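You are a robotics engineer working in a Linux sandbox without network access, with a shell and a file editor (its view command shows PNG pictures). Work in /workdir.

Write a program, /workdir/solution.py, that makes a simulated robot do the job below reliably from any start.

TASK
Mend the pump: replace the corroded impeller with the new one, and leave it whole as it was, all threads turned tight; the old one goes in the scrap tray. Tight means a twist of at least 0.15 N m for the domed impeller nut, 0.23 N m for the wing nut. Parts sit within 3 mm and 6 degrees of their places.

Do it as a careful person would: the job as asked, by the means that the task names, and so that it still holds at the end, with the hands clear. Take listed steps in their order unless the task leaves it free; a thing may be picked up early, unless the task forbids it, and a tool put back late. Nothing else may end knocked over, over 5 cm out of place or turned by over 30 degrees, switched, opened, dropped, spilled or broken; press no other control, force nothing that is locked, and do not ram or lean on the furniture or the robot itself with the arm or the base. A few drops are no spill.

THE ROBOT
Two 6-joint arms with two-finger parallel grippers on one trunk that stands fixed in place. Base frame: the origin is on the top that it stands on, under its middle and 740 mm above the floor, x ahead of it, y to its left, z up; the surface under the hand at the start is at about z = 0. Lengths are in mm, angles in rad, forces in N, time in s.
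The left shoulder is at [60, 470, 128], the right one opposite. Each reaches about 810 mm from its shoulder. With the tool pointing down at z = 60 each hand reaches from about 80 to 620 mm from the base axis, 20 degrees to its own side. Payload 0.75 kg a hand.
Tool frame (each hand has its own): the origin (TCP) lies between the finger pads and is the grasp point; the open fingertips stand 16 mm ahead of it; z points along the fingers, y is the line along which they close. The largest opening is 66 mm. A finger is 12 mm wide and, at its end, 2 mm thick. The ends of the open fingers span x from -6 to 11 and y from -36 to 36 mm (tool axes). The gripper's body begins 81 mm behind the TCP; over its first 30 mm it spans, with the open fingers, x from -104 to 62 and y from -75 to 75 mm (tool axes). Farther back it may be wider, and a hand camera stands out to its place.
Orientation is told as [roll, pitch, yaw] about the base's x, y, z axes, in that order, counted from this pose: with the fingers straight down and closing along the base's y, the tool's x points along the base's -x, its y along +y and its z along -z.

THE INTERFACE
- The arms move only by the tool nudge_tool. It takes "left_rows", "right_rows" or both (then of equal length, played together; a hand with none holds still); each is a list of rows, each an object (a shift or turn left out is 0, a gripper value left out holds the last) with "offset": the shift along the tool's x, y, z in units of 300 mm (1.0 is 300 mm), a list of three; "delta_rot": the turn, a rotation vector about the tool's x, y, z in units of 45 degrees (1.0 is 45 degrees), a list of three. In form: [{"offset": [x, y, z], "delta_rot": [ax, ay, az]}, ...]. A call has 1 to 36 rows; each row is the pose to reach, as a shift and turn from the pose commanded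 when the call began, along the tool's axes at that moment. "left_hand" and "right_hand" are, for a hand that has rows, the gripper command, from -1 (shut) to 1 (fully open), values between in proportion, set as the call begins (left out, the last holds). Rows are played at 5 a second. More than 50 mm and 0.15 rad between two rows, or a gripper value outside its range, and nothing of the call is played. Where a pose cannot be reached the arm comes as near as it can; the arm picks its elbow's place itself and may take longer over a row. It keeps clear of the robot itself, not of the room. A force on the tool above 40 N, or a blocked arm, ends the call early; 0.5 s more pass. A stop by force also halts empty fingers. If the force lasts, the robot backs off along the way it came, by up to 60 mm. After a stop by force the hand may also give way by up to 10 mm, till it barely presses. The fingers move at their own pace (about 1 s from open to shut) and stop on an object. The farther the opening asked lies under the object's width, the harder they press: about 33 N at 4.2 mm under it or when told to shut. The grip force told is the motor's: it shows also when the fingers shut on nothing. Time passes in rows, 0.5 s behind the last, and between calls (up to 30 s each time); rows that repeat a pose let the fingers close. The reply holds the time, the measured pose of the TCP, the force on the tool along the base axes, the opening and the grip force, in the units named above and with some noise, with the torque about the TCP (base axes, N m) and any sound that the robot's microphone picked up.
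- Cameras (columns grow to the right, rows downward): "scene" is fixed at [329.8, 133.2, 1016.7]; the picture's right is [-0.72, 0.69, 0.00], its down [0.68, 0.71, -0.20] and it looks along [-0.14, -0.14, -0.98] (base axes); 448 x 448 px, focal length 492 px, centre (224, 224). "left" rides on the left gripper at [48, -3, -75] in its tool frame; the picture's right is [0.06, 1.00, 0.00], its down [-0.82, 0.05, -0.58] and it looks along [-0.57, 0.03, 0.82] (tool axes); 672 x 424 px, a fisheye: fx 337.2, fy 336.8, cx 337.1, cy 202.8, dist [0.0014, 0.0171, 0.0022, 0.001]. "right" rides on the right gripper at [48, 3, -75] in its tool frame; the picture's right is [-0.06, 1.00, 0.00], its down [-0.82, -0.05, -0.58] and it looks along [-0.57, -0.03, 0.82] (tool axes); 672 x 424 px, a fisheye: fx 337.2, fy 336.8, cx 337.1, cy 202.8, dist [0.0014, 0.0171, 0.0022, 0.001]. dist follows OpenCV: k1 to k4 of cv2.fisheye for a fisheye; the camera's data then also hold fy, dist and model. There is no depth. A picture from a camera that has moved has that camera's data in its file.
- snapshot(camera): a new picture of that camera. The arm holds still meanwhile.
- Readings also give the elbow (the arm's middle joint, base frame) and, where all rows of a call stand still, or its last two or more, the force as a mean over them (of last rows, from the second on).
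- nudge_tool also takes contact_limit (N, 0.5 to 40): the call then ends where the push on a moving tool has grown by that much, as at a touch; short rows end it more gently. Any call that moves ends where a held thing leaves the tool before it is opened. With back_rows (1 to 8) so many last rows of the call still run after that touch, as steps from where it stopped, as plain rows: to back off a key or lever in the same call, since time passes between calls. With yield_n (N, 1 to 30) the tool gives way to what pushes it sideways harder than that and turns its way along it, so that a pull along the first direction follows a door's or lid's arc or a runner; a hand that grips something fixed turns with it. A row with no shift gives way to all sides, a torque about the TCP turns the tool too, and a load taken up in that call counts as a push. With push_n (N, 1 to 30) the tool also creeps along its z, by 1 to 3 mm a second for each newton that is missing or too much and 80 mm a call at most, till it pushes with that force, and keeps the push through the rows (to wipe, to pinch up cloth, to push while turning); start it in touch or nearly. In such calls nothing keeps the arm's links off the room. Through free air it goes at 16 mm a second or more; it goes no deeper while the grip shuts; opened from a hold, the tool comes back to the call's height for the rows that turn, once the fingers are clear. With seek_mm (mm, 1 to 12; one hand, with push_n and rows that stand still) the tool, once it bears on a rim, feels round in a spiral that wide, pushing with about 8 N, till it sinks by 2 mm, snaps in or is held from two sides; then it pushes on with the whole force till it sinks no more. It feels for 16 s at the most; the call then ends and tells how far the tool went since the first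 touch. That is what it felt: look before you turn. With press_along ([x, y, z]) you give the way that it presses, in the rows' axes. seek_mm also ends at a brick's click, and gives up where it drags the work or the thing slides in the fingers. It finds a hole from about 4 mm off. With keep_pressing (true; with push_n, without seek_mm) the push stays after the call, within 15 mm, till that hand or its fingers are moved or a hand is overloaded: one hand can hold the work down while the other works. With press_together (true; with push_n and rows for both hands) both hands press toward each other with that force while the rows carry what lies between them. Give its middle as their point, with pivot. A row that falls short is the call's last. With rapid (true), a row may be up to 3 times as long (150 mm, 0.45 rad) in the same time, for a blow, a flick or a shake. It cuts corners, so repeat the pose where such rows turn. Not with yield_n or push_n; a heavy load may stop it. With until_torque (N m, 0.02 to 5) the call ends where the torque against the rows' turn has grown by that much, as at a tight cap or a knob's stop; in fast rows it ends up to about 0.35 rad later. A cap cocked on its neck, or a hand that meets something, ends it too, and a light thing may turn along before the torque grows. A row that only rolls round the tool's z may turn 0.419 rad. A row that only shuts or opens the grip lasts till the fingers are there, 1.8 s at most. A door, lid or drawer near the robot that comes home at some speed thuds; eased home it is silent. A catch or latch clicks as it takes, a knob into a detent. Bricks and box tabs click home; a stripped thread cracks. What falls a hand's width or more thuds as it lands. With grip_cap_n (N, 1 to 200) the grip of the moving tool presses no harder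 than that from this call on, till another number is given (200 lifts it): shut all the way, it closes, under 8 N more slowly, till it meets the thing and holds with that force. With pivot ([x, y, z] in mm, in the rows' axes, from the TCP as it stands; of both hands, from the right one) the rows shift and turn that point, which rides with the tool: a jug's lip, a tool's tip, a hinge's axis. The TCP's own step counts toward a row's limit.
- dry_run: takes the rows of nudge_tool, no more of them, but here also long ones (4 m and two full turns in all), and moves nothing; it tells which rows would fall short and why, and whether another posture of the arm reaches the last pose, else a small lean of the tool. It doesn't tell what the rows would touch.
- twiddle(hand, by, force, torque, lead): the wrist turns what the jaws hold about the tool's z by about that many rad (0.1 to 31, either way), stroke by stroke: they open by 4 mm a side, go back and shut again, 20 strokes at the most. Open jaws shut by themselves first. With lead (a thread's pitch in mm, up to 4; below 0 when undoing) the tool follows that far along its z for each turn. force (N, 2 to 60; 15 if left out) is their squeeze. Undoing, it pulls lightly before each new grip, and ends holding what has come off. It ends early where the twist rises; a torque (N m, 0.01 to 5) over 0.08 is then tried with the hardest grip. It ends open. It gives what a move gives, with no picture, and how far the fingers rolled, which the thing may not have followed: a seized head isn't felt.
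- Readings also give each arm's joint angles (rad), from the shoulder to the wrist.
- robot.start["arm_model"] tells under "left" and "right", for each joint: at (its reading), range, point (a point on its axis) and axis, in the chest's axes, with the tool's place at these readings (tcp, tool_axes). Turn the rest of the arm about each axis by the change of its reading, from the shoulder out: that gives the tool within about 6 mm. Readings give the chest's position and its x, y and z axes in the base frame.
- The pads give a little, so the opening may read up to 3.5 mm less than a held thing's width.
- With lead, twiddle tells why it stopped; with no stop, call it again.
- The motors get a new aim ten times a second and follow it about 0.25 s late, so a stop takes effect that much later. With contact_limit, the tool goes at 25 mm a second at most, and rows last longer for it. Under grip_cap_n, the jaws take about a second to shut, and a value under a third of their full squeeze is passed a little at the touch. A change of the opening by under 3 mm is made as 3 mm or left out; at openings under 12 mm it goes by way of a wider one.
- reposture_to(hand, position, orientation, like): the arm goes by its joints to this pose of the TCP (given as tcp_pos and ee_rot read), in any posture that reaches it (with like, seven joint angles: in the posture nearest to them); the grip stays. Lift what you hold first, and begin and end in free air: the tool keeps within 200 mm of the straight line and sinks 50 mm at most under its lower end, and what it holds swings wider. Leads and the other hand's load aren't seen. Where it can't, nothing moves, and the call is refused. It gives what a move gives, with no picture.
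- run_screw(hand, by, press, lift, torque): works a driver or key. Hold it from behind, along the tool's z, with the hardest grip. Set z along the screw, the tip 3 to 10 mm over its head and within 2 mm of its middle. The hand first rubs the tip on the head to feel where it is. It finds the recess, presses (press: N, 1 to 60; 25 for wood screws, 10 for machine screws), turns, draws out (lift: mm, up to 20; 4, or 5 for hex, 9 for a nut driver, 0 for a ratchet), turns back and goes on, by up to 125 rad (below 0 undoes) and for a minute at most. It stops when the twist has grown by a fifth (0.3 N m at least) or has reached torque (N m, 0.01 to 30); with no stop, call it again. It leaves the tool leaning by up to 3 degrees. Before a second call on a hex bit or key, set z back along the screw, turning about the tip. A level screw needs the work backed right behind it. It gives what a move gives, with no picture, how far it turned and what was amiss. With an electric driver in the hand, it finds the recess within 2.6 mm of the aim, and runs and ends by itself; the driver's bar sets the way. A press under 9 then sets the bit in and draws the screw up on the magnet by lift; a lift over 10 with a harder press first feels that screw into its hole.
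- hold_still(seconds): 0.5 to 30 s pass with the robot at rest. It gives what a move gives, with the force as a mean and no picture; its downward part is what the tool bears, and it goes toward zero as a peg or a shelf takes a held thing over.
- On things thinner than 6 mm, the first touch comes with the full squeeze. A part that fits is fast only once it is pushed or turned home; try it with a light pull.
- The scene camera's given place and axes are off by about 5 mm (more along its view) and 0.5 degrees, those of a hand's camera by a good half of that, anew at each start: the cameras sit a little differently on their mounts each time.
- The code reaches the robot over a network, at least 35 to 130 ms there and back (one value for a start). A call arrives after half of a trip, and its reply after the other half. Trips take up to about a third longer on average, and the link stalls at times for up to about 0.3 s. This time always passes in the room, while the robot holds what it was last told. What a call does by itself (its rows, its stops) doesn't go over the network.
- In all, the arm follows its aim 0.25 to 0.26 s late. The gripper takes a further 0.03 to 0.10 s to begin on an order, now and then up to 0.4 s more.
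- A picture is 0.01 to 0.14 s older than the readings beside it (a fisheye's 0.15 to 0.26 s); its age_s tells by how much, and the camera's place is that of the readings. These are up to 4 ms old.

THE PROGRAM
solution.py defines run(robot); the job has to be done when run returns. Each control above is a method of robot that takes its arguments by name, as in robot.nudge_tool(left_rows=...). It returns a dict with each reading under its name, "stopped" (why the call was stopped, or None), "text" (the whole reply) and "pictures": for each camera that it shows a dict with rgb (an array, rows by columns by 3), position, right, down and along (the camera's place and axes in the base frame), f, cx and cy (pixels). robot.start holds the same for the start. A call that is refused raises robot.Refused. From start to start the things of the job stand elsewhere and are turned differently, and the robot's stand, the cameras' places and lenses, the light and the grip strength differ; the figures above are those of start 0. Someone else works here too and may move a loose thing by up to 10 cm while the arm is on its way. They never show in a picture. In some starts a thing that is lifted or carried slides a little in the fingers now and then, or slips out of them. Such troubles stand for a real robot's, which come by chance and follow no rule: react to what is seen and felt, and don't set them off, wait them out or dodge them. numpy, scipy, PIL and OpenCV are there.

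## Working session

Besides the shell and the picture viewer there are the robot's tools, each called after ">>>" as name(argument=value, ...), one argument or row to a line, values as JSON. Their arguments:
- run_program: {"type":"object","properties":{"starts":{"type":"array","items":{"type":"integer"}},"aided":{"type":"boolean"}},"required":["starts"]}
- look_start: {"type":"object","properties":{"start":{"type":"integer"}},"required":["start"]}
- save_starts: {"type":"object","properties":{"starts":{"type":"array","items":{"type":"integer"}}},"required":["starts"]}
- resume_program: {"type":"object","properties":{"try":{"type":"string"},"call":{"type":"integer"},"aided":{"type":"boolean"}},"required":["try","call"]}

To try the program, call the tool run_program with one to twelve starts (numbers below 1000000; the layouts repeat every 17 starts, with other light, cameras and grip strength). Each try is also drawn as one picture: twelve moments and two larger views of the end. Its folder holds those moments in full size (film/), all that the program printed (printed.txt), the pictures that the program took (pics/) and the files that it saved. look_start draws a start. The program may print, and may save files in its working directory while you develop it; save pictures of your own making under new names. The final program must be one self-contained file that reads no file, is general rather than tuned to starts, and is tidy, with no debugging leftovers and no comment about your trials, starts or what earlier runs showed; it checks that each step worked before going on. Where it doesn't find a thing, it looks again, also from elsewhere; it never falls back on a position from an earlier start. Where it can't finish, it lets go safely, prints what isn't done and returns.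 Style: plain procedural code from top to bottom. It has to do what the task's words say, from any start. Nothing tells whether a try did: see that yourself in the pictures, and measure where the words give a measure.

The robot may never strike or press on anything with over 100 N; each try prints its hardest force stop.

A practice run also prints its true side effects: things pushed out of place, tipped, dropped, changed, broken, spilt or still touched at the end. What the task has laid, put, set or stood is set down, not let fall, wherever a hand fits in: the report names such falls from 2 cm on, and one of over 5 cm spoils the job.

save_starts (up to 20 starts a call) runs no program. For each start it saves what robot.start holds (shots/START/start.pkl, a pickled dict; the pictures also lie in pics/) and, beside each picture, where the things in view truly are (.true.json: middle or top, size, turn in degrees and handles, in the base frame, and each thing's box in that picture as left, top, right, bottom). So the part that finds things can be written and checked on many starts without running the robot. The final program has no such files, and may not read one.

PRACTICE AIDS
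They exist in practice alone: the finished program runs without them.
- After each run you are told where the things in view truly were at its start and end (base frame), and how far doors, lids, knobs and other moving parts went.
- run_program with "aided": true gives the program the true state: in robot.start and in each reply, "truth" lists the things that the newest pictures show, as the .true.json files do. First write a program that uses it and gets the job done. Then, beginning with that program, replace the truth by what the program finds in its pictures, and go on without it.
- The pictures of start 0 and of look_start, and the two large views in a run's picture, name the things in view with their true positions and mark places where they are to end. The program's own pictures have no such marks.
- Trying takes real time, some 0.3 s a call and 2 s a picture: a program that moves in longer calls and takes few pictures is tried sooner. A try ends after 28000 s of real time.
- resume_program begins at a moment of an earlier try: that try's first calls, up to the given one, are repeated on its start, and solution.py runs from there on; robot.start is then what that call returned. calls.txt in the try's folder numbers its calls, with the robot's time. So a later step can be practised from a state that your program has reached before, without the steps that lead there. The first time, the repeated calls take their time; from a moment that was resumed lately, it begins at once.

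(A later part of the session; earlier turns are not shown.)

```bash
cd /workdir/dev; cat core.py
```

```text
"""Mend the pump: swap the corroded impeller for the new one and close the pump again."""
from itertools import groupby
from types import SimpleNamespace

import cv2
import numpy as np
from numpy.linalg import inv, norm
from scipy.spatial import ConvexHull, cKDTree
from scipy.spatial.transform import Rotation

PI = np.pi
HANDS = ('left', 'right')
DOWN = np.diag([-1.0, 1.0, -1.0])
O = (0, 0)
JOINTS = [0, 1, 3, 4, 5, 6]
FRICTION = np.array([4.2, 8.0, 8.0, 3.0, 2.5, 4.0]) * 1e-3
S = SimpleNamespace()


class Failed(Exception):
    """A step that could not be done."""


class Mishap(Exception):
    """Something went wrong that another try may mend."""


# ---------------------------------------------------------------- poses

def rot(v):
    return cv2.Rodrigues(np.array(v, float))[0]


def rotvec(R):
    return Rotation.from_matrix(R).as_rotvec()


def frame(p=(0, 0, 0), R=np.eye(3)):
    T = np.eye(4)
    T[:3, :3], T[:3, 3] = R, p
    return T


def upright(p, yaw=0.0):
    return frame(p, rot([0, 0, yaw]))


def downward(p, yaw=0.0):
    return frame(p, rot([0, 0, yaw]) @ DOWN)


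def apply(T, P):
    return np.asarray(P, float) @ T[:3, :3].T + T[:3, 3]


def squared(M):
    u, _, v = np.linalg.svd(M)
    return u @ v


def twist(x, c=np.zeros(3)):
    """Shift x[:3] and turn x[3:] about the point c."""
    R = rot(x[3:])
    return frame(c - R @ c + x[:3], R)


def untwist(T, c=np.zeros(3)):
    return np.r_[apply(T, c) - c, rotvec(T[:3, :3])]


def gap(T, goal):
    """The shift and turn from T to the goal, in the base's axes."""
    return np.r_[goal[:3, 3] - T[:3, 3], rotvec(goal[:3, :3] @ T[:3, :3].T)]


def wrap(a, period=2 * PI):
    return (a + period / 2) % period - period / 2


def heading(T):
    """Yaw of a frame, upright or downward, taken from its y axis."""
    return np.arctan2(-T[0, 1], T[1, 1])


def lean(T):
    return np.arccos(np.clip(T[2, 2], -1, 1))


def raised(T, dz):
    return frame([0, 0, dz]) @ T


def backed(T, d):
    return T @ frame([0, 0, -d])


def at_height(T, z):
    return raised(T, z - T[2, 3])


def swung(T, yaw):
    """The pose turned about the vertical through its origin."""
    return frame(T[:3, 3], rot([0, 0, yaw]) @ T[:3, :3])


# ---------------------------------------------------------------- shapes
# An outline is an array of points with their tangents; a solid is a set of bounding planes.

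def arc(c, r, z, n, a0=0.0, a1=2 * PI):
    a = a0 + (a1 - a0) * (np.arange(n) + 0.5) / n
    return np.c_[c[0] + r * np.cos(a), c[1] + r * np.sin(a), np.full(n, z), -np.sin(a), np.cos(a), np.zeros(n)]


def line(a, b, n):
    a, b = np.array(a, float), np.array(b, float)
    return np.c_[a + np.outer((np.arange(n) + 0.5) / n, b - a), np.tile((b - a) / norm(b - a), (n, 1))]


def chain(points, n):
    return np.vstack([line(a, b, n) for a, b in zip(points, points[1:])])


def loop(xy, z, n):
    return np.vstack([line([*xy[i - 1], z], [*xy[i], z], n) for i in range(len(xy))])


def corners(x0, x1, y0, y1):
    return np.array([[x0, y0], [x1, y0], [x1, y1], [x0, y1]], float)


def lozenge(z, big=43.2, small=11.2):
    b = np.arccos((big - small) / STUD)
    c, s = np.cos(b), np.sin(b)
    half = np.vstack([arc((STUD, 0), small, z, 10, -b, b), line([STUD + small * c, small * s, z], [big * c, big * s, z], 20),
                      arc((0, 0), big, z, 22, b, PI - b), line([-big * c, big * s, z], [-STUD - small * c, small * s, z], 20)])
    return np.vstack([half, half * [-1, -1, 1, -1, -1, 1]])


def solid(P, grow=-0.5):
    planes = np.unique(np.round(ConvexHull(np.array(P, float)).equations, 4), axis=0)
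    planes[:, 3] -= grow
    return planes


def prism(xy, z0, z1, grow=-0.5):
    return solid([[p[0], p[1], z] for p in xy for z in (z0, z1)], grow)


def drum(c, r, z0, z1, grow=-0.5):
    return prism(arc(c, r, 0, 20), z0, z1, grow)


def moved_edges(T, M):
    return np.c_[apply(T, M[:, :3]), M[:, 3:] @ T[:3, :3].T]


def repeated(M, n):
    """An outline n times round the z axis."""
    return np.vstack([moved_edges(upright([0, 0, 0], 2 * PI * k / n), M) for k in range(n)])


def moved_solids(T, solids):
    back = inv(T)
    return [planes @ back for planes in solids]


def hidden(P, eye, solids):
    """Which of the points P a solid hides from the eye."""
    out = np.zeros(len(P), bool)
    for planes in solids:
        a, b = P @ planes[:, :3].T + planes[:, 3], eye @ planes[:, :3].T + planes[:, 3]
        t = a / np.where(a == b, 1e-9, a - b)
        enter = np.where((a > 0) & (b <= 0), t, 0).max(1)
        leave = np.where((a <= 0) & (b > 0), t, 1).min(1)
        out |= (enter < leave) & ~((a > 0) & (b > 0)).any(1)
    return out


def shape(edges, solids=(), posts=(), middle=(0, 0, 0), flutes=np.zeros((0, 6))):
    """A thing's edges, what of it blocks the view, its round posts (x, y, radius, foot, top), and flutes of which only the direction shows."""
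    return SimpleNamespace(edges=np.vstack(edges), solids=list(solids), posts=list(posts), middle=np.array(middle, float), flutes=flutes)


def joined(*placed):
    """Several shapes, each with its pose, as one."""
    return shape([moved_edges(T, s.edges) for s, T in placed],
                 [p for s, T in placed for p in moved_solids(T, s.solids)],
                 [(*apply(T, [x, y, 0])[:2], r, z0 + T[2, 3], z1 + T[2, 3]) for s, T in placed for x, y, r, z0, z1 in s.posts],
                 apply(placed[0][1], placed[0][0].middle))


def finger_edges(width):
    out = []
    for s in (-1, 1):
        y = s * width / 2
        out += [line([8.3, y, 16.3], [-1.25, y, 16.3], 14)[1:-1], line([-1.25, y, 16.3], [-19.67, y + s * 5.12, -35], 30),
                line([8.5, y + s * 2.03, 16.3], [15.77, y + s * 17.99, -20], 24)]
    return shape(out)


def finger_solids(width, grow=1.0):
    front = [(8.5, 0, 16.3), (-1.3, 0, 16.3), (8.5, 2, 16.3), (-1.3, 2, 16.3), (-24, 6, -47), (-24, 29, -47), (21, 29, -47), (21, 6, -47)]
    root = [(x, d, z) for x, z in ((-24, -47), (21, -47), (30, -55), (30, -81), (-24, -81)) for d in (6, 33)]
    return [solid([(x, s * (width / 2 + d), z) for x, d, z in part], grow) for s in (-1, 1) for part in (front, root)]


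# ---------------------------------------------------------------- pictures

def project(pic, P):
    """Pixels of points given in the camera's axes."""
    P = np.atleast_2d(P)
    if pic.dist is None:
        return P[:, :2] / np.maximum(P[:, 2:], 1e-3) * pic.f + pic.centre
    r = np.hypot(P[:, 0], P[:, 1]) + 1e-9
    a = np.arctan2(r, P[:, 2])
    return P[:, :2] * (a * np.polyval(pic.dist, a * a) / r)[:, None] * pic.f + pic.centre


def sight(pic, uv):
    """Unit rays of pixels, in the camera's axes."""
    m = (np.atleast_2d(uv) - pic.centre) / pic.f
    if pic.dist is None:
        return np.c_[m, np.ones(len(m))] / np.sqrt(1 + (m * m).sum(1))[:, None]
    a = r = norm(m, axis=1) + 1e-9
    for _ in range(8):
        a = r / np.polyval(pic.dist, a * a)
    return np.c_[m * (np.sin(a) / r)[:, None], np.cos(a)]


def on_level(pic, uv, z):
    """Where the rays of pixels meet the height z."""
    d = sight(pic, uv) @ pic.pose[:3, :3].T
    return pic.pose[:3, 3] + d * ((z - pic.pose[2, 3]) / np.minimum(d[:, 2], -1e-3))[:, None]


def in_picture(pic, uv, margin=3):
    return ((uv > margin) & (uv < np.array(pic.rgb.shape[1::-1]) - 1 - margin)).all(1)


def picture(raw, hand=None):
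    pic = SimpleNamespace(rgb=np.asarray(raw['rgb']), hand=hand, centre=np.array([raw['cx'], raw['cy']]),
                          blocks=[], grain=None, tints=None)
    pic.f = np.array([raw['f'], raw.get('fy', raw['f'])])
    pic.dist = np.r_[np.array(raw['dist'])[::-1], 1.0] if 'dist' in raw else None
    pic.pose = pic.told = frame(raw['position'], squared(np.array([raw['right'], raw['down'], raw['along']]).T))
    pic.tones = cv2.GaussianBlur(16 * np.sqrt(pic.rgb.astype(np.float32) + 4), (0, 0), 0.7)
    if hand:
        pic.q, pic.width = S.arms[hand].q, S.now[hand + '_width']
        place_camera(pic)
    return pic


def place_camera(pic):
    """Give a hand's picture its camera pose by the present calibration."""
    pic.pose = camera_pose(pic, S.x)
    pic.mount = mount(pic.hand, S.x)
    pic.tool = pic.pose @ inv(pic.mount)
    pic.blocks = moved_solids(inv(pic.mount), finger_solids(pic.width))


def snapshot(camera):
    raw = S.robot.snapshot(camera=camera)['pictures'][camera]
    return picture(raw, camera if camera in HANDS else None)


def outline(eye, thing):
    """A thing's edges, with the flanks of its round posts as the eye sees them."""
    parts = [thing.edges]
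    for x, y, r, z0, z1 in thing.posts:
        d = eye[:2] - [x, y]
        if norm(d) > 1.3 * r:
            for a in np.arctan2(d[1], d[0]) + np.array([-1, 1]) * np.arccos(r / norm(d)):
                p = [x + r * np.cos(a), y + r * np.sin(a)]
                parts.append(line([*p, z0], [*p, z1], 8))
    return np.vstack(parts)


def facing_flutes(eye, thing):
    P = thing.flutes[:, :3]
    return thing.flutes[((eye - P) * P)[:, :2].sum(1) > 0.7 * norm(eye - P, axis=1) * norm(P[:, :2], axis=1)]


def in_view(pic, T, thing, lines=outline):
    """The lines of a thing at T (in the camera's axes) that this picture can show."""
    eye = inv(T)[:3, 3]
    M = lines(eye, thing)
    if not len(M):
        return M
    uv, _, stretch = drawn(pic, T, M)
    M = M[in_picture(pic, uv) & (stretch * norm(M[:, :3] - eye, axis=1) > 0.25 * pic.f[0])]
    return M[~hidden(M[:, :3], eye, thing.solids + moved_solids(inv(T), pic.blocks))]


def drawn(pic, T, M):
    """Pixels, normals and pixels per millimetre of an outline."""
    P = apply(T, M[:, :3])
    uv = project(pic, P)
    t = (project(pic, P + 0.1 * M[:, 3:] @ T[:3, :3].T) - uv) * 10
    stretch = norm(t, axis=1) + 1e-9
    return uv, np.c_[-t[:, 1], t[:, 0]] / stretch[:, None], stretch


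def grain(pic):
    """The direction of the picture's edges at each pixel, as a vector at twice their angle."""
    if pic.grain is None:
        gx, gy = (cv2.Sobel(pic.tones, cv2.CV_32F, *d) / 8 for d in ((1, 0), (0, 1)))
        a, b, c = (gx * gx).sum(2), (gx * gy).sum(2), (gy * gy).sum(2)
        pic.grain = cv2.GaussianBlur(np.dstack([a - c, 2 * b]) / (a + c + 30)[..., None], (0, 0), 1.2)
    return pic.grain


def strokes(pic, T, M):
    """The pixels of some lines, each with the grain that it should have."""
    uv, n, _ = drawn(pic, T, M)
    return zip(np.round(uv).astype(int), np.float32([n[:, 0] ** 2 - n[:, 1] ** 2, 2 * n[:, 0] * n[:, 1]]).T)


def nearest_edges(pic, uv, n, sigma):
    """Distance along each normal to the likeliest edge, and a weight for it."""
    reach = int(2.5 * sigma + 2)
    s = np.arange(-reach, reach + 0.1, 0.5)
    cut = 0
    for side in (-1.5, 0, 1.5):
        q = (uv[:, None] + s[None, :, None] * n[:, None] + side * (n[:, ::-1] * [1, -1])[:, None]).astype(np.float32)
        cut = cut + cv2.remap(pic.tones, q[..., 0], q[..., 1], cv2.INTER_LINEAR, borderMode=cv2.BORDER_REPLICATE) / 3
    s, m = s[2:-2], norm(cut[:, 4:] - cut[:, :-4], axis=2) / 2
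    mid = m[:, 1:-1]
    merit = np.where((mid >= m[:, :-2]) & (mid > m[:, 2:]) & (mid > 2.5), np.sqrt(mid) * np.exp(-0.5 * (s[1:-1] / sigma) ** 2), 0)
    i, j = np.arange(len(uv)), merit.argmax(1) + 1
    a, b, c = m[i, j - 1], m[i, j], m[i, j + 1]
    weight = np.where(merit.max(1) > 0, np.minimum(b / 12, 1), 0)
    return np.where(weight > 0, s[j] + 0.25 * (a - c) / np.minimum(a - 2 * b + c, -1e-6), 0), weight


def refine(pic, T, thing, spread, sigmas=(3, 2, 1.5, 1, 1, 1), about=None):
    """Fit the pose T (in the camera's axes) of a thing to the picture's edges; spread is its doubt about the pose `about`."""
    c = thing.middle
    prior = inv(np.diag(np.square(spread)) if np.ndim(spread) == 1 else spread)
    back = inv(T if about is None else about)
    steps = np.diag([1e-2] * 3 + [1e-4] * 3)
    for sigma in sigmas:
        M = in_view(pic, T, thing)
        if len(M) < 12:
            return SimpleNamespace(T=T, score=0.0, count=0, merit=0.0)
        uv, n, _ = drawn(pic, T, M)
        off, weight = nearest_edges(pic, uv, n, sigma)
        J = np.array([((project(pic, apply(T @ twist(e, c), M[:, :3])) - uv) * n).sum(1) / e.sum() for e in steps]).T
        x0, x = untwist(back @ T, c), np.zeros(6)
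        for _ in range(5):
            w = 0.5 * weight / (1 + ((off - J @ x) / (0.5 * sigma)) ** 2) / sigma ** 2
            info = J.T @ (J * w[:, None])
            x = np.linalg.solve(info + prior, J.T @ (w * off) - prior @ x0)
        T = T @ twist(x, c)
    distinct = np.unique(np.round(uv * norm(apply(T, c)) / pic.f[0]), axis=0, return_index=True)[1]
    match = (np.sqrt(weight) * np.exp(-0.5 * ((off - J @ x) / 0.7) ** 2))[distinct].sum()
    match += 0.6 * sum(grain(pic)[v, u] @ way for (u, v), way in strokes(pic, T, in_view(pic, T, thing, facing_flutes)))
    return SimpleNamespace(T=T, score=match / len(distinct), count=len(M), merit=match - 0.25 * len(distinct), info=info, edges=M)


def best_shifts(pic, T, thing, reach, keep=1):
    """Slide a thing's outline over the picture: the best matches, each as (merit, pose)."""
    M = np.vstack([in_view(pic, T, thing), in_view(pic, T, thing, facing_flutes)])
    if len(M) < 12:
        return []
    some, size = M[::1 + len(M) // 200], 2 * reach + 1
    padded = cv2.copyMakeBorder(grain(pic), reach, reach, reach, reach, cv2.BORDER_CONSTANT)
    merit = sum(padded[v:v + size, u:u + size] @ way for (u, v), way in strokes(pic, T, some)) / len(some)
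    out, middle = [], apply(T, thing.middle)
    for _ in range(keep):
        v, u = np.unravel_index(merit.argmax(), merit.shape)
        ray = sight(pic, project(pic, middle) + [u - reach, v - reach])[0]
        out.append((merit[v, u] * np.sqrt(len(M)), frame(ray * norm(middle) - middle) @ T))
        merit[max(v - 4, 0):v + 5, max(u - 4, 0):u + 5] = -1
    return out


def search(pic, guesses, thing, reach, spread, tries=4):
    """The best fit of a thing near any of the guessed poses (in the camera's axes)."""
    found = sorted((m for T in guesses for m in best_shifts(pic, T, thing, reach, 2)), key=lambda m: -m[0])
    fits = [refine(pic, T, thing, spread, (4, 3, 2, 1.5, 1, 1, 1)) for _, T in found[:tries]]
    return max(fits, key=lambda f: f.merit, default=SimpleNamespace(T=guesses[0], score=0.0, count=0, merit=0.0))


# ---------------------------------------------------------------- the arms
# S.x holds, for each arm, six joint offsets, two sags and six errors of the camera's mount; then the pump's x, y and yaw.

def forward(hand, q):
    """The tool's pose at these joint angles, and its Jacobian."""
    arm = S.arms[hand]
    T, axes = S.chest, []
    for axis, point, turn in zip(arm.axes, arm.points, q - arm.at):
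        axes.append((T[:3, :3] @ axis, apply(T, point)))
        T = T @ twist(np.r_[0, 0, 0, axis * turn], point)
    T = T @ arm.tool
    a, p = np.array(axes).transpose(1, 0, 2)
    return T, np.hstack([np.cross(a, T[:3, 3] - p), a]).T


def read_joints(hand):
    """Joint angles from the pose reading, which is finer than the joints' own."""
    goal = read_pose(hand)
    q = np.array(S.now[hand + '_joint angles'])[JOINTS]
    weights = np.array([1, 1, 1, 100, 100, 100])
    for _ in range(3):
        T, J = forward(hand, q)
        J = J * weights[:, None]
        q = q + np.linalg.solve(J.T @ J + 100 * np.eye(6), J.T @ (gap(T, goal) * weights))
    return q


def read_pose(hand):
    return frame(S.now[hand + '_tcp_pos'], Rotation.from_euler('xyz', S.now[hand + '_ee_rot']).as_matrix() @ DOWN)


def true_pose(hand, q, x):
    """The tool's pose and Jacobian at these readings, with the joints' offsets and sag."""
    own = x[14 * HANDS.index(hand):]
    q = q + own[:6]
    lever = forward(hand, q)[1][2, 1:3] / 400
    return forward(hand, q + np.r_[0, own[6:8] * lever, 0, 0, 0])


def mount(hand, x):
    return twist(x[14 * HANDS.index(hand) + 8:][:6], S.arms[hand].mount[:3, 3]) @ S.arms[hand].mount


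def camera_pose(pic, x):
    read = pic.told @ inv(S.arms[pic.hand].mount)
    return true_pose(pic.hand, pic.q, x)[0] @ inv(forward(pic.hand, pic.q)[0]) @ read @ mount(pic.hand, x)


def tool(hand):
    return true_pose(hand, S.arms[hand].q, S.x)[0]


def pump_pose(x=None):
    x = S.x if x is None else x
    return upright([x[28], x[29], 0], x[30])


def foresee(expect, c):
    """How the pose expect(x) changes with the calibration, as twists about c."""
    T = expect(S.x)
    back = inv(T)
    steps = np.diag(np.where(np.diag(S.P) > 0.1, 1e-2, 1e-4))
    return T, np.array([untwist(back @ expect(S.x + e), c) / e.sum() for e in steps]).T


def learn(expect, fit, c, slack):
    """Take a fitted pose into the calibration (an iterated Kalman step)."""
    noise = inv(fit.info + np.diag([1e-3] * 3 + [1.0] * 3)) + np.diag(np.square(slack))
    before = S.x
    for _ in range(2):
        T, H = foresee(expect, c)
        gain = S.P @ H.T @ inv(H @ S.P @ H.T + noise)
        S.x = before + gain @ (untwist(inv(T) @ fit.T, c) + H @ (S.x - before))
    S.P = S.P - gain @ H @ S.P


def solve_arm(hand, goal, q):
    """The readings at which the tool truly stands at the goal, going on from q; None if that leads too near a joint's limit."""
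    low, high = S.arms[hand].limits.T
    low, high = np.minimum(low + [0.04, 0.04, 0.17, 0.04, 0.04, 0.04], q - 0.001), np.maximum(high - 0.04, q + 0.001)
    for _ in range(25):
        T, J = true_pose(hand, q, S.x)
        miss = gap(T, goal)
        if norm(miss[:3]) < 0.02 and norm(miss[3:]) < 1e-4:
            return q if ((q > low) & (q < high)).all() else None
        step = np.linalg.lstsq(J, miss, rcond=None)[0]
        q = q + step * min(1, 0.4 / np.abs(step).max())
    return None


def call(control, **arguments):
    reply = getattr(S.robot, control)(**arguments)
    S.now.update(reply)
    for hand in HANDS:
        S.arms[hand].q = read_joints(hand)
    return reply


def as_row(T):
    return {'offset': (T[:3, 3] / 300).tolist(), 'delta_rot': (rotvec(T[:3, :3]) / (PI / 4)).tolist()}


def nudge(hand, rows, aim, opening=None, **options):
    """Play rows that end at the joint angles `aim`, and check that the hand got through and still has its load."""
    if opening is not None:
        options[hand + '_hand'] = float(np.clip(opening / 33 - 1, -1, 1))
    reply = call('nudge_tool', **{hand + '_rows': rows}, **options)
    S.arms[hand].aim = aim
    stopped = reply['stopped'] or next((key for key in reply if 'out of reach' in key), None)
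    if stopped:
        lose_aim(hand)
    check_load(hand)
    if stopped:
        raise Mishap(stopped)
    return reply


def send(hand, aims, **options):
    """Command these joint angles in turn, with rows put in where a step would be too long."""
    arm = S.arms[hand]
    steps = [arm.aim]
    for aim in aims:
        step = gap(forward(hand, steps[-1])[0], forward(hand, aim)[0])
        steps += list(np.linspace(steps[-1], aim, int(max(norm(step[:3]) / 45, norm(step[3:]) / 0.14)) + 2)[1:])
    for i in range(1, len(steps), 36):
        back, some = inv(forward(hand, arm.aim)[0]), steps[i:i + 36]
        reply = nudge(hand, [as_row(back @ forward(hand, aim)[0]) for aim in some], some[-1], **options)
    return reply


def play(hand, path, free=True, **options):
    """Lead the joints through a path, each commanded ahead by its droop and friction, and learn these from where they end."""
    arm = S.arms[hand]
    start, last, aims, side = arm.q, arm.q, [arm.aim], np.zeros(6)
    for point in path:
        going = np.abs(point - last) > 0.0007
        side, last = np.where(going, np.sign(point - last), side), np.where(going, point, last)
        aims.append(np.where(going, point + arm.lead[:, 0] + side * arm.lead[:, 1], aims[-1]))
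    reply = send(hand, aims[1:], **options)
    if free and norm(forward(hand, arm.q)[1][:3] @ (arm.aim - arm.q - arm.lead[:, 0])) > 25:
        if norm(reply[hand + '_wrist_force']) < 10:
            lose_aim(hand)
        raise Mishap(f'the {hand} hand does not get where it is sent')
    arm.doubt[:, 0, 0] += 3e-4 ** 2 + (0.008 * np.abs(arm.q - start)[:5].max()) ** 2
    for j in np.flatnonzero(side) if free else []:
        H = np.array([1, side[j]])
        gain = arm.doubt[j] @ H / (H @ arm.doubt[j] @ H + 1.3e-3 ** 2)
        arm.lead[j] += gain * (arm.aim[j] - arm.q[j] - H @ arm.lead[j])
        arm.doubt[j] -= np.outer(gain, H @ arm.doubt[j])
    arm.lead[:, 1] = np.clip(arm.lead[:, 1], 0.3 * FRICTION, 1.8 * FRICTION)
    return reply


def relax(hand, rows=1, **options):
    """Command the pose that the hand has, so that it presses on nothing."""
    arm = S.arms[hand]
    return send(hand, [arm.q + arm.lead[:, 0]] * rows, **options)


def lose_aim(hand):
    """After a stop the commanded pose is known only roughly."""
    arm = S.arms[hand]
    arm.aim = arm.q + arm.lead[:, 0]
    arm.doubt[:, 0, 0] += 0.01 ** 2


def route(hand, goal, step, start=None, q=None):
    """Joint angles along the straight way to the goal, rolling whichever way the wrist allows; None if there is none."""
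    start = tool(hand) if start is None else start
    q = S.arms[hand].q if q is None else q
    D = start[:3, :3].T @ goal[:3, :3]
    roll = np.arctan2(D[1, 0] - D[0, 1], D[0, 0] + D[1, 1])
    tip = rotvec(D @ rot([0, 0, -roll]))
    shift = goal[:3, 3] - start[:3, 3]
    for roll in (roll, roll - np.copysign(2 * PI, roll)):
        n = int(max(norm(shift) / step, np.hypot(norm(tip), roll) / 0.11)) + 1
        path = [q]
        for s in np.arange(1, n + 1) / n:
            between = frame(start[:3, 3] + s * shift, start[:3, :3] @ rot(s * tip) @ rot([0, 0, s * roll]))
            path.append(solve_arm(hand, between, path[-1]))
            if path[-1] is None:
                break
        else:
            return path[1:]
    return None


def move(hand, goal, step=30.0, **options):
    """Go straight to the goal."""
    path = route(hand, goal, step)
    if path is None:
        raise Mishap(f'the {hand} arm cannot reach {goal[:3, 3].round()}')
    return play(hand, path + path[-1:] * (2 if len(path) > 1 else 1), **options)


def trim(hand, goal, deep, point=(0, 0, 15)):
    """Correct until a point of the tool is over its goal, and within `deep` of its height. The fine part falls to few joints, as each one sticks."""
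    arm = S.arms[hand]
    for slack in (0, 0, 0.1, 0.2, 0.4, 0.6, 0.8):
        T, J = true_pose(hand, arm.q, S.x)
        miss, low = apply(goal, point) - apply(T, point), deep + 1.5 * slack
        if norm(S.now[hand + '_wrist_force']) > 16:
            return
        if norm(miss[:2]) > 3.5 or abs(miss[2]) > 5 or norm(gap(T, goal)[3:]) > 0.03:
            move(hand, goal, 8)
        elif norm(miss[:2]) > 0.6 + slack or abs(miss[2]) > low:
            joints = [3, 4, 1][:2 + int(abs(miss[2]) > low)]
            swing = (J[:3] + np.cross(J[3:].T, T[:3, :3] @ point).T)[:len(joints), joints]
            step = np.zeros(6)
            step[joints] = np.linalg.solve(swing.T @ swing + 100 * np.eye(len(joints)), swing.T @ miss[:len(joints)])
            play(hand, [arm.q + 0.8 * step] * 2)
        else:
            return


def spin(hand):
    """Which way the last joint turns when the tool rolls forward."""
    T, J = forward(hand, S.arms[hand].q)
    return np.sign(J[3:, 5] @ T[:3, 2])


def roll(hand, angle, pitch=0.0, step=0.39, wait=0, **options):
    """Roll the tool about its z, following a thread of this pitch; a positive angle screws in."""
    arm = S.arms[hand]
    n = int(abs(angle) / step) + 1
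    lead = pitch / (2 * PI)
    rows = [{'offset': [0, 0, a * lead / 300], 'delta_rot': [0, 0, a * 4 / PI]} for a in np.arange(1, n + 1) * angle / n]
    goal = forward(hand, arm.aim)[0] @ upright([0, 0, angle * lead], angle)
    aim = arm.aim + [0, 0, 0, 0, 0, spin(hand) * angle]
    for _ in range(2):
        T, J = forward(hand, aim)
        aim = aim + np.linalg.solve(J, gap(T, goal))
    return nudge(hand, [{}] * wait + rows, aim, **options)


def wake(robot):
    S.robot, S.now, S.arms = robot, dict(robot.start), {}
    S.chest = frame(np.round(S.now['chest position']), squared(np.array(S.now['chest axes']).T))
    for hand in HANDS:
        model = S.now['arm_model'][hand]
        axes, points, at, limits = (np.array(model[k], float)[JOINTS] for k in ('axis', 'point', 'at', 'range'))
        S.arms[hand] = SimpleNamespace(axes=axes / norm(axes, axis=1)[:, None], points=points, at=at, limits=limits,
                                       q=at, aim=at, lead=np.c_[np.zeros(6), FRICTION],
                                       doubt=np.array([np.diag([0.01, 0.3 * f]) ** 2 for f in FRICTION]),
                                       tool=frame(model['tcp'], squared(np.array(model['tool_axes']).T)),
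                                       mount=inv(read_pose(hand)) @ picture(S.now['pictures'][hand]).told)
        S.arms[hand].q = S.arms[hand].aim = read_joints(hand)
    S.x, S.dice = np.zeros(31), np.random.default_rng(0)
    S.P = np.diag(np.square(2 * [0.015, 0.015, 0.02, 0.05, 0.05, 0.06, 0.01, 0.01, 2.5, 2.5, 2.5, 0.005, 0.005, 0.005] + [30, 30, 0.2]))
    S.calibrated = {hand: calibrate_mount(picture(S.now['pictures'][hand], hand)) for hand in HANDS}


def calibrate_mount(pic):
    """Find how the camera sits on the hand from the outline of the open fingers."""
    fingers = finger_edges(pic.width)
    pic.blocks = []
    fit = search(pic, [frame([0, 0, dz]) @ inv(pic.mount) for dz in (-4, 0, 4)], fingers, 22, [3, 3, 3, 0.006, 0.006, 0.006])
    if fit.score > 0.6:
        learn(lambda x: inv(mount(pic.hand, x)), fit, fingers.middle, [0.1, 0.1, 0.1, 0.002, 0.002, 0.002])
    return fit.score > 0.6


# ---------------------------------------------------------------- the parts
# The pump's frame: origin on the bench under the shaft, x along the studs, y toward the outlet.

STUD = 58.0
BOLTS = [(a * 55, b * 50.2) for a in (-1, 1) for b in (-1, 1)]
MOTOR = shape([loop(corners(-66.5, 66.5, -61.7, 61.7), z, 24) for z in (0, 6)] + [lozenge(85)[::2]]
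              + [loop(arc(c, 6.8, 0, 6, -PI / 6, 11 * PI / 6)[:, :2], 12.2, 2) for c in BOLTS],
              [prism(corners(-66.5, 66.5, -61.7, 61.7), -5, 6, -0.3), drum(O, 44, 6, 85), prism(lozenge(0)[::4], 85, 96),
               prism(corners(-19, 19, -61, -40), 28, 72)], middle=(0, 0, 125))
CASING = shape([lozenge(28.7), arc(O, 17.6, 56.5, 50), arc(O, 13.9, 56.5, 44), loop(corners(-3.1, 3.1, -43.6, -30), 29.8, 4)],
               [prism(lozenge(0)[::4], 0, 6), prism(lozenge(0)[::4], 25.5, 28.7), drum(O, 42, 0, 28.7), drum(O, 17.6, 28, 56.5),
                prism(corners(-10, 10, 40, 66), 5, 25), drum((STUD, 0), 9, 0, 31), drum((-STUD, 0), 9, 0, 31)],
               [(0, 0, 17.6, 31, 55)], (0, 0, 40))
WING_HUB = shape([arc(O, 8.4, 10.0, 24)], [drum(O, 8.5, 0, 10), prism(corners(-17, 17, -2, 2), 4, 22)], middle=(0, 0, 10))
STUDS = [(STUD, 0), (-STUD, 0)]
FLANGE = shape([lozenge(96, 41.6, 10.8), arc(O, 41.3, 96, 80), arc(O, 35.45, 97.6, 80)] + [arc(c, 2.9, 138.1, 12) for c in STUDS],
               [drum(c, 4, 96, 137.3, -0.3) for c in STUDS], [(*c, 4, 98, 137) for c in STUDS])
SHAFT = shape([arc(O, 13.6, 107.2, 30), arc(O, 6.1, 125.7, 20), arc(O, 2.9, 137.5, 12)],
              [drum(O, 6.1, 96, 125.7, -0.3), drum(O, 4, 96, 136.7, -0.3)], [(0, 0, 6.1, 108, 124.7), (0, 0, 4, 127.7, 136.5)])
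EAR = [(5.8, 10.0), (12.3, 21.9), (16.8, 20.7), (16.7, 12.3), (10.9, 4.2)]
WING_NUT = shape([arc(O, r, z, n) for r, n in ((8.3, 40), (4.2, 24)) for z in (0, 10)]
                 + [repeated(chain([(x, y, z) for x, z in EAR], 7), 2) for y in (-1.65, 1.65)]
                 + [repeated(line((x, -1.65, z), (x, 1.65, z), 3), 2) for x, z in EAR[1:4]],
                 [drum(O, 8.3, 0, 10, -0.3)] + [solid([(s * x, y, z) for x, z in EAR for y in (-1.65, 1.65)], -0.3) for s in (-1, 1)],
                 [(0, 0, 8.3, 0, 10)], (0, 0, 10))
DOMED_NUT = shape([arc(O, 10.0, 0, 40), arc(O, 4.2, 0, 44), arc(O, 10.1, 12.8, 40), arc(O, 8.6, 16.6, 40), arc(O, 8, 19, 4)],
                  [drum(O, 10.1, 0, 12.8, -0.3), drum(O, 8.6, 12, 16.6, -0.3)], [(0, 0, 10.1, 0, 12.8)], (0, 0, 10),
                  repeated(line((10.1, 0, 1.5), (10.1, 0, 12.5), 6), 36))
VANE = np.array([(12.0, 0.25, 10.3), (16.55, 4.35, 10.3), (19.45, 11.85, 10.3), (18.05, 19.6, 10.3)])
KEYWAY = shape([chain([(x, y, 20.3) for x, y in ((6, 3), (8.4, 3), (8.4, 0), (8.4, -3), (6, -3))], 5)], middle=(0, 0, 20))
BORE = np.vstack([KEYWAY.edges, arc(O, 6.7, 20.3, 24, 0.46, 2 * PI - 0.46)])
IMPELLER = shape([arc(O, 27.55, 3, 70), arc(O, 27.55, 0, 70), arc(O, 11.2, 20.3, 44), BORE, BORE * [1, 1, 0, 1, 1, 1]]
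                 + [repeated(chain(VANE, 4) + s * np.pad(np.cross(chain(VANE, 4)[:, 3:], [0, 0, 1.2]), ((0, 0), (0, 3))), 6) for s in (-1, 1)],
                 [drum(O, 11.2, 0, 20.3, -0.3), drum(O, 27.55, 0, 3, -0.3)], [(0, 0, 11.2, 10, 20)], (0, 0, 10))
```

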